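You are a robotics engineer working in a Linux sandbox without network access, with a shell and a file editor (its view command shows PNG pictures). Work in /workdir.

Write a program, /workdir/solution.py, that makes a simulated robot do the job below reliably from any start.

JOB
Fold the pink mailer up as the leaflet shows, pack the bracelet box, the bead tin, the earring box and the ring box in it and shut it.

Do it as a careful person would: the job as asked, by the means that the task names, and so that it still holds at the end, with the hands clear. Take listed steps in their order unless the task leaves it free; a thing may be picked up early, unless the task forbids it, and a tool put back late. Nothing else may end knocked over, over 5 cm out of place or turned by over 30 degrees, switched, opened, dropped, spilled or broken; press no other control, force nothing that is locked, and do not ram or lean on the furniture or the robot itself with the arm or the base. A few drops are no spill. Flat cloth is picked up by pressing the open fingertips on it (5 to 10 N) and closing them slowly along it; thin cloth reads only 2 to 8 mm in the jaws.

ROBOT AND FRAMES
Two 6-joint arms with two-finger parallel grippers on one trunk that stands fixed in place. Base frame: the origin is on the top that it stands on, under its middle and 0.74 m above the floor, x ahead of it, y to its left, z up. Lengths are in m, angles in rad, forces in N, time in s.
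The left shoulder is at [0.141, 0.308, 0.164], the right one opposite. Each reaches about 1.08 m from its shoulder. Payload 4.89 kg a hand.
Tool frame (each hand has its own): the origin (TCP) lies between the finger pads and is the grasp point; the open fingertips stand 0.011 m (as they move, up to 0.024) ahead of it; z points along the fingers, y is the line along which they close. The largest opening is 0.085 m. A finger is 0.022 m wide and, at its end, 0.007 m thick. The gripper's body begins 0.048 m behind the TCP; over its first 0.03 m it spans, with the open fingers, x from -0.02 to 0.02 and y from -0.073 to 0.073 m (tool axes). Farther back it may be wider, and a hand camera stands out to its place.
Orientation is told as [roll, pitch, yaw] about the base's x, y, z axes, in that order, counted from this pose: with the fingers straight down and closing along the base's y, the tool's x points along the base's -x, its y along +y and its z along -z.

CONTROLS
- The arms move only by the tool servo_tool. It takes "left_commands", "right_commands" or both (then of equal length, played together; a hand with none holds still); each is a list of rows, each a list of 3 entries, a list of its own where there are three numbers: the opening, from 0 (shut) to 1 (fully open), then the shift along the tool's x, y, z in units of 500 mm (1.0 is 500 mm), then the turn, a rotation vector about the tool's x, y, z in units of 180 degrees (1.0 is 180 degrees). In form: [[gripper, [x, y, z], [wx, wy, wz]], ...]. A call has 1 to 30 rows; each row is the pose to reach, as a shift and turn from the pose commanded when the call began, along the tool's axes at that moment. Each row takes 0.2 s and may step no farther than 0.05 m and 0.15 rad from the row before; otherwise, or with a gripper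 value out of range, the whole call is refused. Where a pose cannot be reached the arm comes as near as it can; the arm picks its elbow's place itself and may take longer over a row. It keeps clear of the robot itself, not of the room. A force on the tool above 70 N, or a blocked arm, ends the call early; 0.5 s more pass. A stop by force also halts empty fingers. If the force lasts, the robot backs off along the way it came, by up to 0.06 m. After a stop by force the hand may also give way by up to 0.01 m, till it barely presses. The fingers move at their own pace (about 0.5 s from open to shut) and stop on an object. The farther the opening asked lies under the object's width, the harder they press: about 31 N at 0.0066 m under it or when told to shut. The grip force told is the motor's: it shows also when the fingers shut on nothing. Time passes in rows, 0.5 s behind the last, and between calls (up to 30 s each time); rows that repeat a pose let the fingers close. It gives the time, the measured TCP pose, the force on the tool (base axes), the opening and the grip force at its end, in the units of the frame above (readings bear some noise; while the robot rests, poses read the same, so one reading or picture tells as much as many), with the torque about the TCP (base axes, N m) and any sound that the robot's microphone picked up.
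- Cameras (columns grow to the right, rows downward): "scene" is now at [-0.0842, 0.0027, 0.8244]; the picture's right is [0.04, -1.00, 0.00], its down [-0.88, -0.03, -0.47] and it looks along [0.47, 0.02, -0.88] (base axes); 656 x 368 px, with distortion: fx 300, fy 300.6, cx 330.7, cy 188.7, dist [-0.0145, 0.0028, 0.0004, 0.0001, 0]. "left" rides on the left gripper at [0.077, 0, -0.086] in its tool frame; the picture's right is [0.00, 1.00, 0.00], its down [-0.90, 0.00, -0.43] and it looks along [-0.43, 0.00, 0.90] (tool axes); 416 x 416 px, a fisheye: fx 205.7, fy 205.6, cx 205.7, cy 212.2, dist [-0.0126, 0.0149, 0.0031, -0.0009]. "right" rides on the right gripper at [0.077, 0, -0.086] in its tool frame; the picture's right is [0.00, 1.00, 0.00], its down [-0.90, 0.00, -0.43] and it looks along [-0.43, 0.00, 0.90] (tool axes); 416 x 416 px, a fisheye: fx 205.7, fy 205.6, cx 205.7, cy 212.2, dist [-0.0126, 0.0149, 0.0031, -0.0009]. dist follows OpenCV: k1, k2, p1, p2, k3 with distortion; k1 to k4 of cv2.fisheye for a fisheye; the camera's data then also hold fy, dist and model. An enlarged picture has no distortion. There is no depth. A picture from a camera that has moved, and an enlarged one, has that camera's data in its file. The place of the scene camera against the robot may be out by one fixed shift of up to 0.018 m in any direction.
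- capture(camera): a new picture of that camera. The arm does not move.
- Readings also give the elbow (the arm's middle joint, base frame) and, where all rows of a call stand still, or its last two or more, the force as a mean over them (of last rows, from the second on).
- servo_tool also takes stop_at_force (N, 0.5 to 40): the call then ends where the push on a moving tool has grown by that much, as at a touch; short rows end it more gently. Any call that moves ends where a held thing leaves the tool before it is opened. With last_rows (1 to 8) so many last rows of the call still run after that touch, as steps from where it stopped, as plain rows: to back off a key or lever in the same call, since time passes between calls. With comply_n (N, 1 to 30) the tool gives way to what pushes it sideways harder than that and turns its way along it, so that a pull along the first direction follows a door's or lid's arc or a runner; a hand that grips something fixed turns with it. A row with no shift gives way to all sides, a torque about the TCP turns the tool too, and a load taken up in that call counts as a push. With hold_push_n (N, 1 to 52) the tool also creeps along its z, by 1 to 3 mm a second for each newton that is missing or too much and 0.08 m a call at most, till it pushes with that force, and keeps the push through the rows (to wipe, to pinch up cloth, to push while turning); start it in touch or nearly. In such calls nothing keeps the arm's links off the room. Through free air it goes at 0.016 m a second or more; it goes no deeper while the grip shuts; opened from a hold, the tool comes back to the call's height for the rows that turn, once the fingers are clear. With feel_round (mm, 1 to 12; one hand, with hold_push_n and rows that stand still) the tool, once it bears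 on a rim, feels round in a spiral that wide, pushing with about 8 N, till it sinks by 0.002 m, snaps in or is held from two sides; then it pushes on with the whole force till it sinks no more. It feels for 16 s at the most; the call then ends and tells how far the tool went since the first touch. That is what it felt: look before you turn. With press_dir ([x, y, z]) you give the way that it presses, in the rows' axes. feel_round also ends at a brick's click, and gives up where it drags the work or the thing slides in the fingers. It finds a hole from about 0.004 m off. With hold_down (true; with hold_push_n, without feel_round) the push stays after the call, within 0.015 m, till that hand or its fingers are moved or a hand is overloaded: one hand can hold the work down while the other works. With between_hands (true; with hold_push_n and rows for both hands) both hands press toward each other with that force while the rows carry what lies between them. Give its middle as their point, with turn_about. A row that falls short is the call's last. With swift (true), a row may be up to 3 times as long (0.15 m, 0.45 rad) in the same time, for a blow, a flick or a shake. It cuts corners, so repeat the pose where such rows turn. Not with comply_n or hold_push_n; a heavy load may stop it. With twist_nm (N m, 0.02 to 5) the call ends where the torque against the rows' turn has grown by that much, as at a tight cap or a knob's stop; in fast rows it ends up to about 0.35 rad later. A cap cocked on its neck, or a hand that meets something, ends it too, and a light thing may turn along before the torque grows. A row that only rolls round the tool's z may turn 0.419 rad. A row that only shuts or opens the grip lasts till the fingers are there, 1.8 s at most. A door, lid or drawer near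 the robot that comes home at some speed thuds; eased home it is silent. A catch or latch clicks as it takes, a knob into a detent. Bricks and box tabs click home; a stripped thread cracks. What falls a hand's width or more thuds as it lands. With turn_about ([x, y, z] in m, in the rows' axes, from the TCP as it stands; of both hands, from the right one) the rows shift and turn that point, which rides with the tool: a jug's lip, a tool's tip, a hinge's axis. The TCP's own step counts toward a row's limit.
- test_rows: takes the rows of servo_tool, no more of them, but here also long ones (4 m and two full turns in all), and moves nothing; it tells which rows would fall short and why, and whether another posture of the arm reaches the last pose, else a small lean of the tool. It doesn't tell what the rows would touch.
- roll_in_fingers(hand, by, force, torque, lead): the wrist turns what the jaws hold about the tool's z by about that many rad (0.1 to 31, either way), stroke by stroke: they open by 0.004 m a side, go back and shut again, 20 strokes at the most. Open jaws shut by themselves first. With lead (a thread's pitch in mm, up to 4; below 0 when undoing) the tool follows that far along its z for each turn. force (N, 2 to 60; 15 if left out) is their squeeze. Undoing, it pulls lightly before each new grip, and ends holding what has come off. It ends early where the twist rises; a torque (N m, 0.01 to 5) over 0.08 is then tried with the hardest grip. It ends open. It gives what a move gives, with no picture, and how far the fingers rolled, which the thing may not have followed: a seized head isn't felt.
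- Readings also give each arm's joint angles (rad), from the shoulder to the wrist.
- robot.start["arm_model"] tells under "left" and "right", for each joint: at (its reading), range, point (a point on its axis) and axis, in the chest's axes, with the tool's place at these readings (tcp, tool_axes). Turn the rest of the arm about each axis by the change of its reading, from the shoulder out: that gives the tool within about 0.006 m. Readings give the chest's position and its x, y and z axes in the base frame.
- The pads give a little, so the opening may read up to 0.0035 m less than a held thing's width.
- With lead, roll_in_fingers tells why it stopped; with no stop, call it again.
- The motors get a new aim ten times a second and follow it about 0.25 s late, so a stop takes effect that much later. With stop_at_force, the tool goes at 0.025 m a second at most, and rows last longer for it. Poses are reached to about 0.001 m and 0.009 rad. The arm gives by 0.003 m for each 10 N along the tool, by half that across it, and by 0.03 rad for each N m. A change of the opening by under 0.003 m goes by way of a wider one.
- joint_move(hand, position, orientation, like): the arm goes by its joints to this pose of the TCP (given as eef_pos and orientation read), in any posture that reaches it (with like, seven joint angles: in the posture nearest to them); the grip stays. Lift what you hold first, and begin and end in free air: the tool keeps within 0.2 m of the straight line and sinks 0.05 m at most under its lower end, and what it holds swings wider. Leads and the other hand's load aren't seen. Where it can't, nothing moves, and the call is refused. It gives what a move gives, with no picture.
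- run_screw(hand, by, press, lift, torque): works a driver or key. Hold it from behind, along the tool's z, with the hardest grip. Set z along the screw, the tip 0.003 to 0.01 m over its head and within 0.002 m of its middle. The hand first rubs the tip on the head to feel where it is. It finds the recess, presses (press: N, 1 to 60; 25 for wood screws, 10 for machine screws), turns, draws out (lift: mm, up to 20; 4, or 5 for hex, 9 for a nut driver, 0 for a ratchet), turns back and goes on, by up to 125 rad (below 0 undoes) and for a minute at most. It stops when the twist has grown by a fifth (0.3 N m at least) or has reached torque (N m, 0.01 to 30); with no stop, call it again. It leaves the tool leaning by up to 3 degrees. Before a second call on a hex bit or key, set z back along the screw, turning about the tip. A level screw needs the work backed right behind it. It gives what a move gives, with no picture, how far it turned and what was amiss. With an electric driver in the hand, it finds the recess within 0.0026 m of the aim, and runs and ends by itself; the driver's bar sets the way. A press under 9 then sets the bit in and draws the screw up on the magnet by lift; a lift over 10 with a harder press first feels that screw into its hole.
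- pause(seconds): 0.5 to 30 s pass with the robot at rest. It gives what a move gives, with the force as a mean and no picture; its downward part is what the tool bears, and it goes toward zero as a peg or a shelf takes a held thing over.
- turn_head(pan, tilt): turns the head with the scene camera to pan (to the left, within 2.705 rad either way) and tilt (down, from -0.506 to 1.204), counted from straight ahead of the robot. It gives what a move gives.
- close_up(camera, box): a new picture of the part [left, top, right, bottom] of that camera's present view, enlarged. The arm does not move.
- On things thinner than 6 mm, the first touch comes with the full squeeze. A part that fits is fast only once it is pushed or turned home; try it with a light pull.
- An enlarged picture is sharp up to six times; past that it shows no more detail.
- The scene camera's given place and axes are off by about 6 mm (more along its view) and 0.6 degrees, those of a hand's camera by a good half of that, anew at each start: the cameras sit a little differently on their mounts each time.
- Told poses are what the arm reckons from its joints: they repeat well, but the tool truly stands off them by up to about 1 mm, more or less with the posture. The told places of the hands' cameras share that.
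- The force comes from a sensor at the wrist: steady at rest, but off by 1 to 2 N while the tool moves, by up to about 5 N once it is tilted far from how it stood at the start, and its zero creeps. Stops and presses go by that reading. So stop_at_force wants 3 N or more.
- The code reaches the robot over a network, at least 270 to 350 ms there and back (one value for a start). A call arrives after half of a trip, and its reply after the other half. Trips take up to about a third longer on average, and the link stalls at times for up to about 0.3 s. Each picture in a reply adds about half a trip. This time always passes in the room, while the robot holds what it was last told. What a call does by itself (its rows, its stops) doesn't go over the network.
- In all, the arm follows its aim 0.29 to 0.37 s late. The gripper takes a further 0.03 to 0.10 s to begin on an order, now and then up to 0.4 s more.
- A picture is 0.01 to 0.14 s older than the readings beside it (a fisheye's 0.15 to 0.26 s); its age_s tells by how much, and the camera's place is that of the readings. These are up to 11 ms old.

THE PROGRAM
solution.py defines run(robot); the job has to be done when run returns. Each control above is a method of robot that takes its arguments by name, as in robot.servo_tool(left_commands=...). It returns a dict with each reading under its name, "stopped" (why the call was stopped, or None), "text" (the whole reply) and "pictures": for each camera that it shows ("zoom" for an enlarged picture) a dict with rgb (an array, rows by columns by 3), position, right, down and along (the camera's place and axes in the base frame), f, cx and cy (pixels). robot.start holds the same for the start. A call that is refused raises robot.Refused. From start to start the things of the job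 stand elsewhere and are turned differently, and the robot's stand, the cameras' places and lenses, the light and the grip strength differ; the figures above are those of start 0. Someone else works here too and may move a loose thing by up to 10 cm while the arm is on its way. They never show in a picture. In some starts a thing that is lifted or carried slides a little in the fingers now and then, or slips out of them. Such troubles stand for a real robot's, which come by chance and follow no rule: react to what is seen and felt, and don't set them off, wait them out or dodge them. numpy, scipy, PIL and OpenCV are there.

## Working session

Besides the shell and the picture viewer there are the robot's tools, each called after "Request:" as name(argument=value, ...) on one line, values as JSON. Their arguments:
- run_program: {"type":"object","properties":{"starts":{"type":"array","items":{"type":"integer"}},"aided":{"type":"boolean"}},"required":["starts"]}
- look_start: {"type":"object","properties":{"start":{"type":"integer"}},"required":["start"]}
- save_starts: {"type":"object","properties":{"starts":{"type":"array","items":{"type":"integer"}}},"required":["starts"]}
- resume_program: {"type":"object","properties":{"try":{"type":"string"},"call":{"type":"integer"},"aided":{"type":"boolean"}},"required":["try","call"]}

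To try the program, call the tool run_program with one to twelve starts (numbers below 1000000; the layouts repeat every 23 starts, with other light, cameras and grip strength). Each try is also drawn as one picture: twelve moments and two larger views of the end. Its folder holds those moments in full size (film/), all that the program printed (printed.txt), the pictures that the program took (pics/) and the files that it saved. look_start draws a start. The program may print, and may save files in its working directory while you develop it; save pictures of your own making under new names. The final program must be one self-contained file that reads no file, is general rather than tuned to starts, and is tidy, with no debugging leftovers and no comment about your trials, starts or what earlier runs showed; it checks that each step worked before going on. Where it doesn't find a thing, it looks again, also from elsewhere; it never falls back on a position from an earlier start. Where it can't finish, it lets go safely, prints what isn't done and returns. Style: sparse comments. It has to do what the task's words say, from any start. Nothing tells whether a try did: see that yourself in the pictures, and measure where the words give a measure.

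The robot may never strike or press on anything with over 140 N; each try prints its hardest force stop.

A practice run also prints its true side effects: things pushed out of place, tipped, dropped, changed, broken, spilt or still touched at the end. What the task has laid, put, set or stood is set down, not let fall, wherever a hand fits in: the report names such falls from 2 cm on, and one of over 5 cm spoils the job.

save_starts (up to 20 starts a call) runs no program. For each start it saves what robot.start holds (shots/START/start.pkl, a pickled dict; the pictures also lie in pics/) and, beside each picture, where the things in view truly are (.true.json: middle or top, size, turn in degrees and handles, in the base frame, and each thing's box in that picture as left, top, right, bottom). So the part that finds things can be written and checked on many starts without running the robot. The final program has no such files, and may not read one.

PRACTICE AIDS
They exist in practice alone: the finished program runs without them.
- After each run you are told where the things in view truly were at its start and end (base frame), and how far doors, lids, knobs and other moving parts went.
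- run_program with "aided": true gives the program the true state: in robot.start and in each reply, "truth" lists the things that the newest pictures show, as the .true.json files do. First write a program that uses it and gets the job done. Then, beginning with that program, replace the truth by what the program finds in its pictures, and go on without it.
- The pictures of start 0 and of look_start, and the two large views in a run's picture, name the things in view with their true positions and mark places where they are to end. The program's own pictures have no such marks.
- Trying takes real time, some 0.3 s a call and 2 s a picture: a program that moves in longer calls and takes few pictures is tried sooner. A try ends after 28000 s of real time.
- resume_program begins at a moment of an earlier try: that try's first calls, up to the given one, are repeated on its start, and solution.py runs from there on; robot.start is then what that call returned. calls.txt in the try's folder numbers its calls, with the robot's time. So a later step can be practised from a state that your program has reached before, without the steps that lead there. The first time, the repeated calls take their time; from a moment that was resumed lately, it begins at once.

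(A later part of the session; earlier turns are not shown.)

View /tmp/a.png

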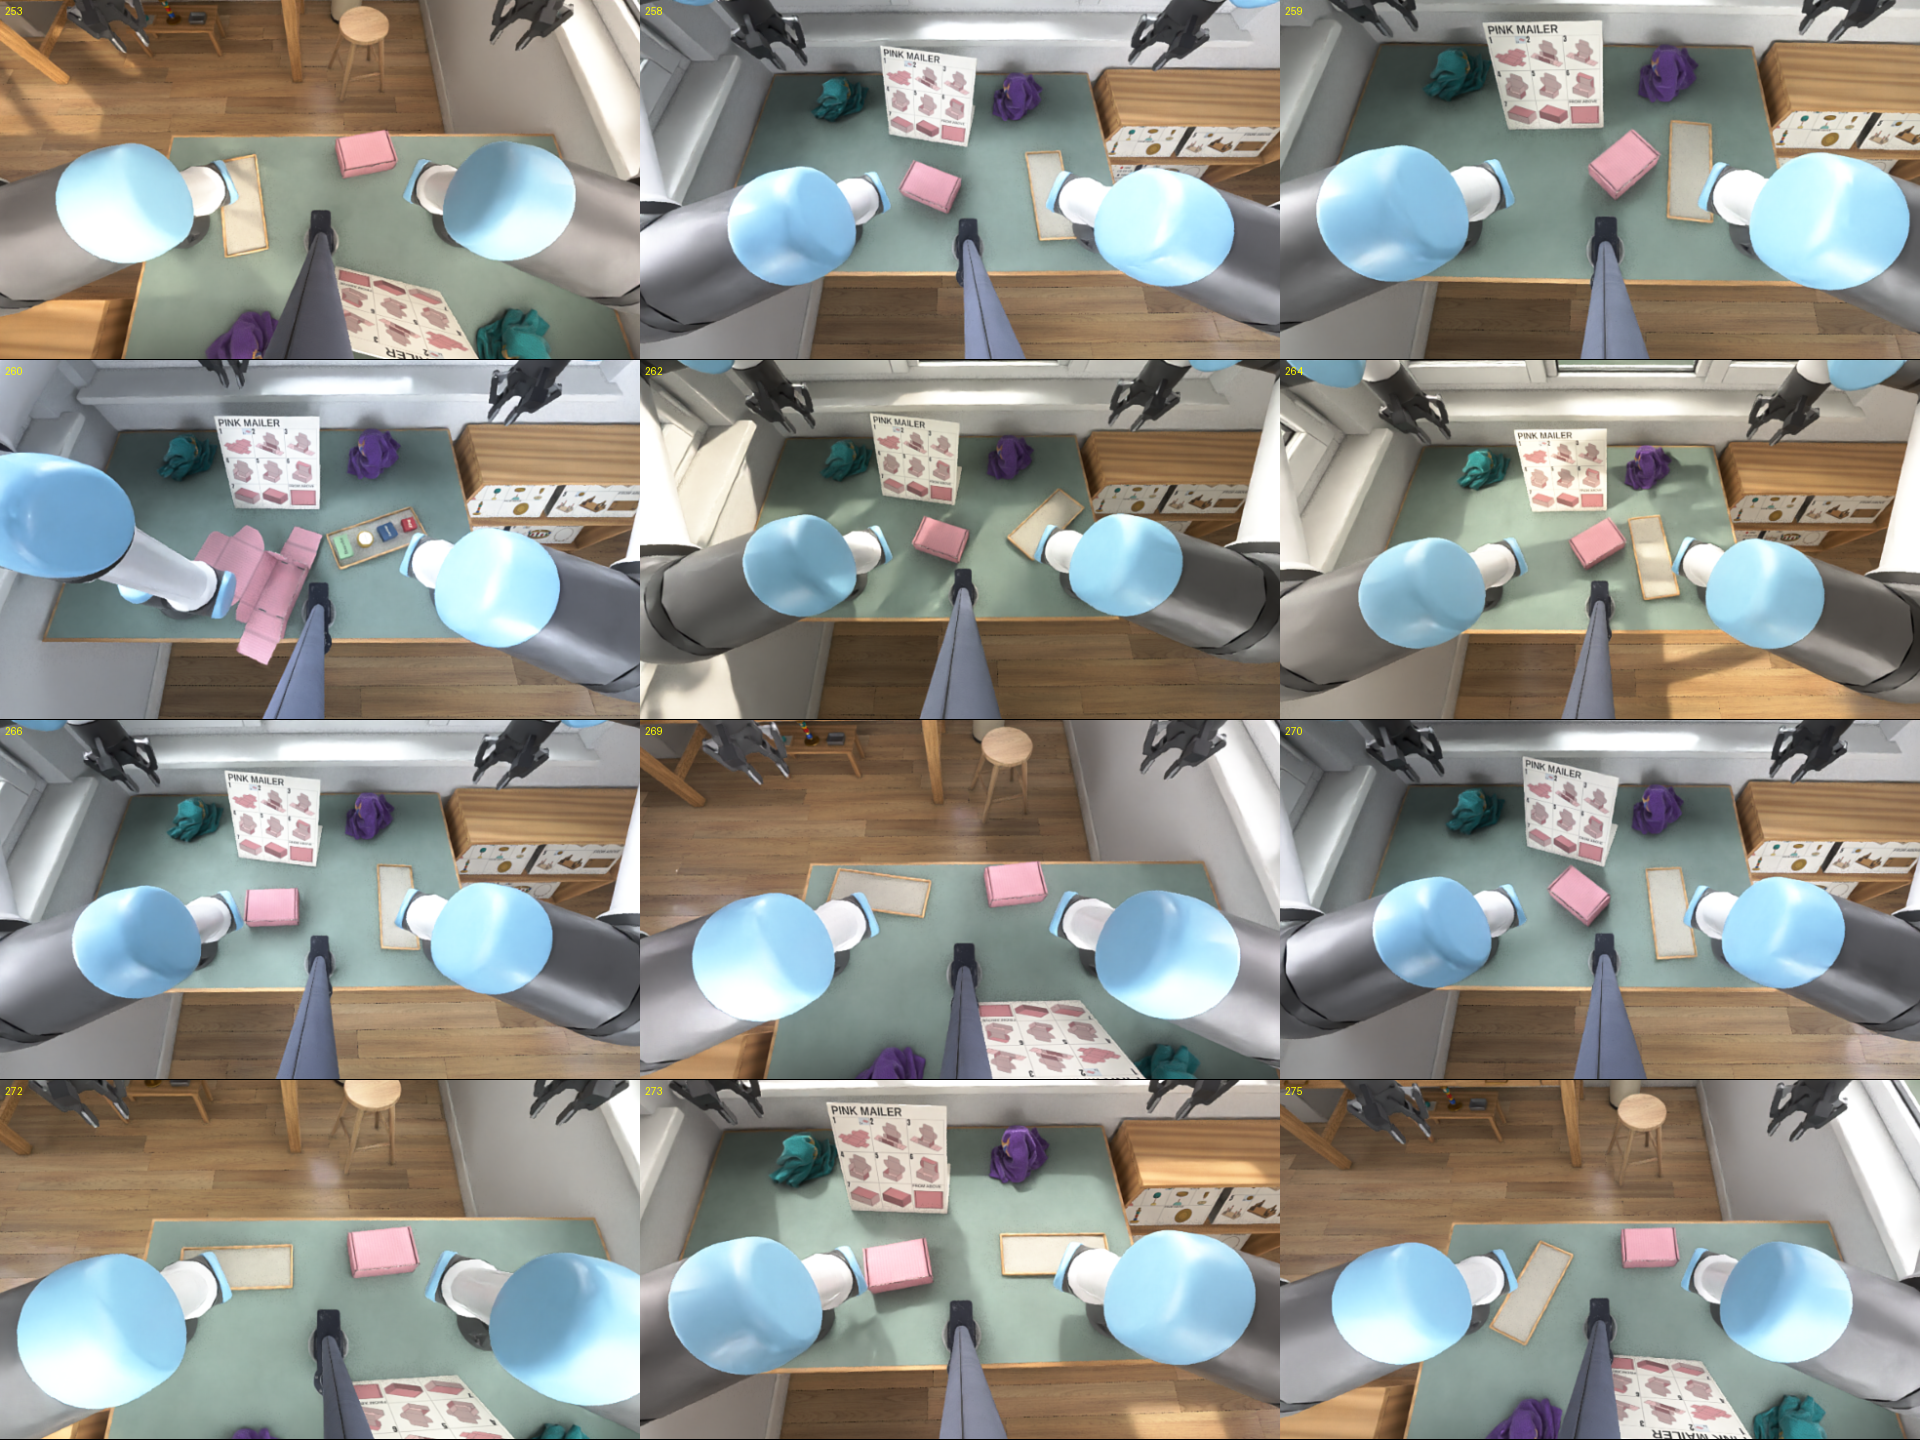

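View /tmp/b.png

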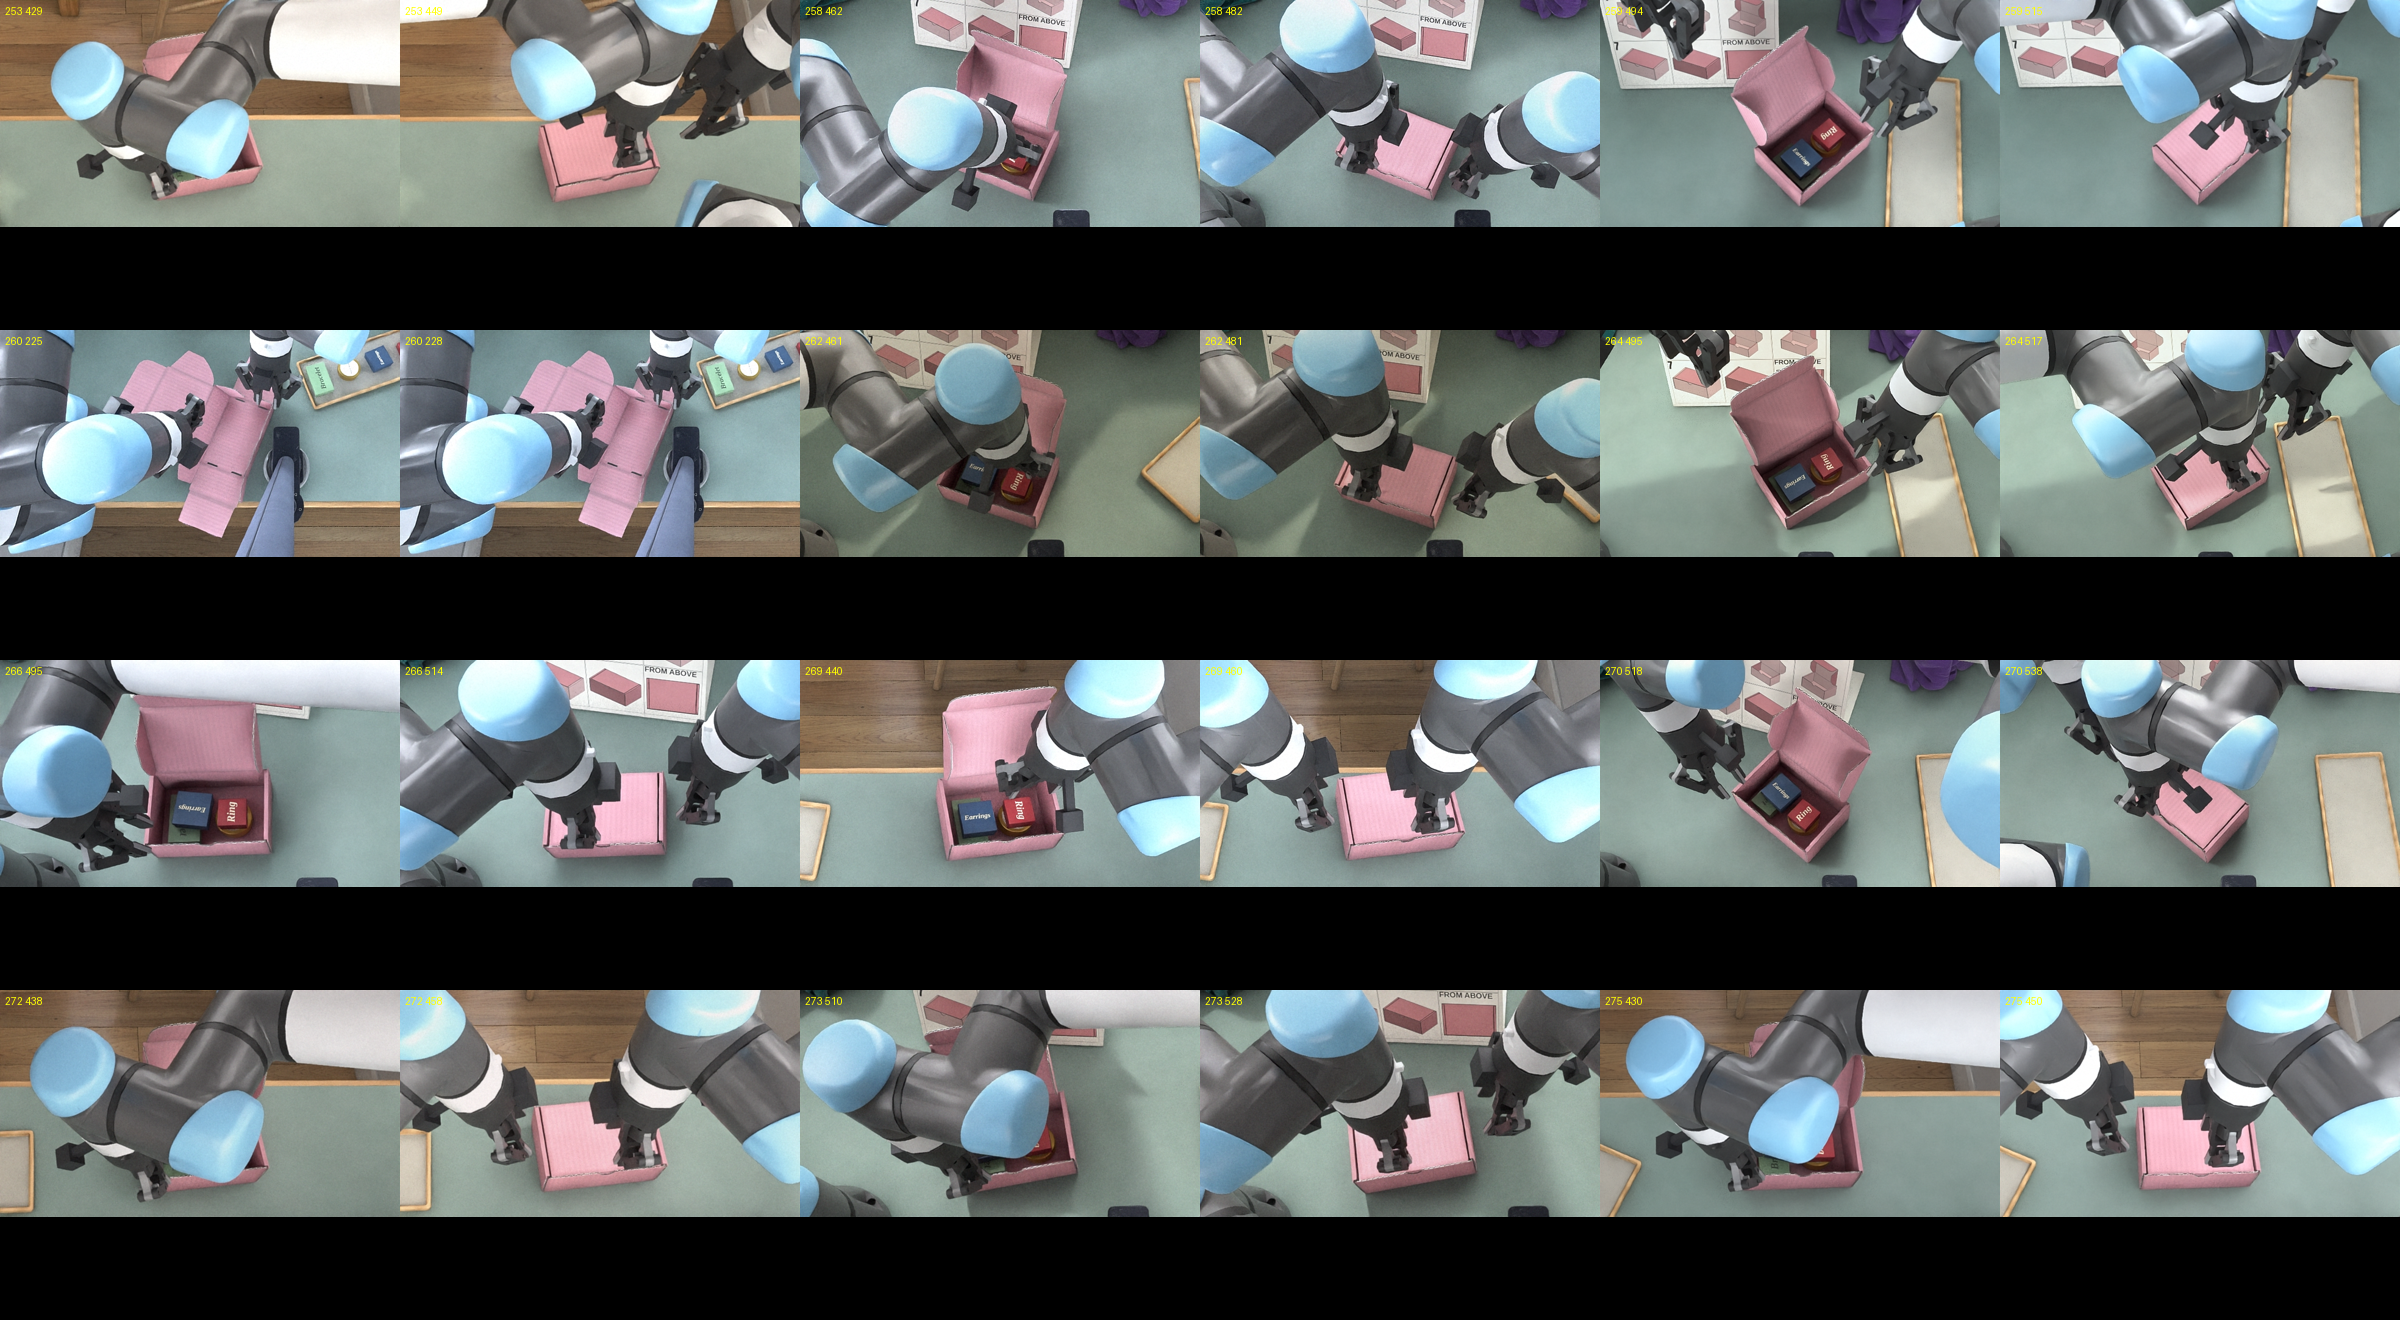

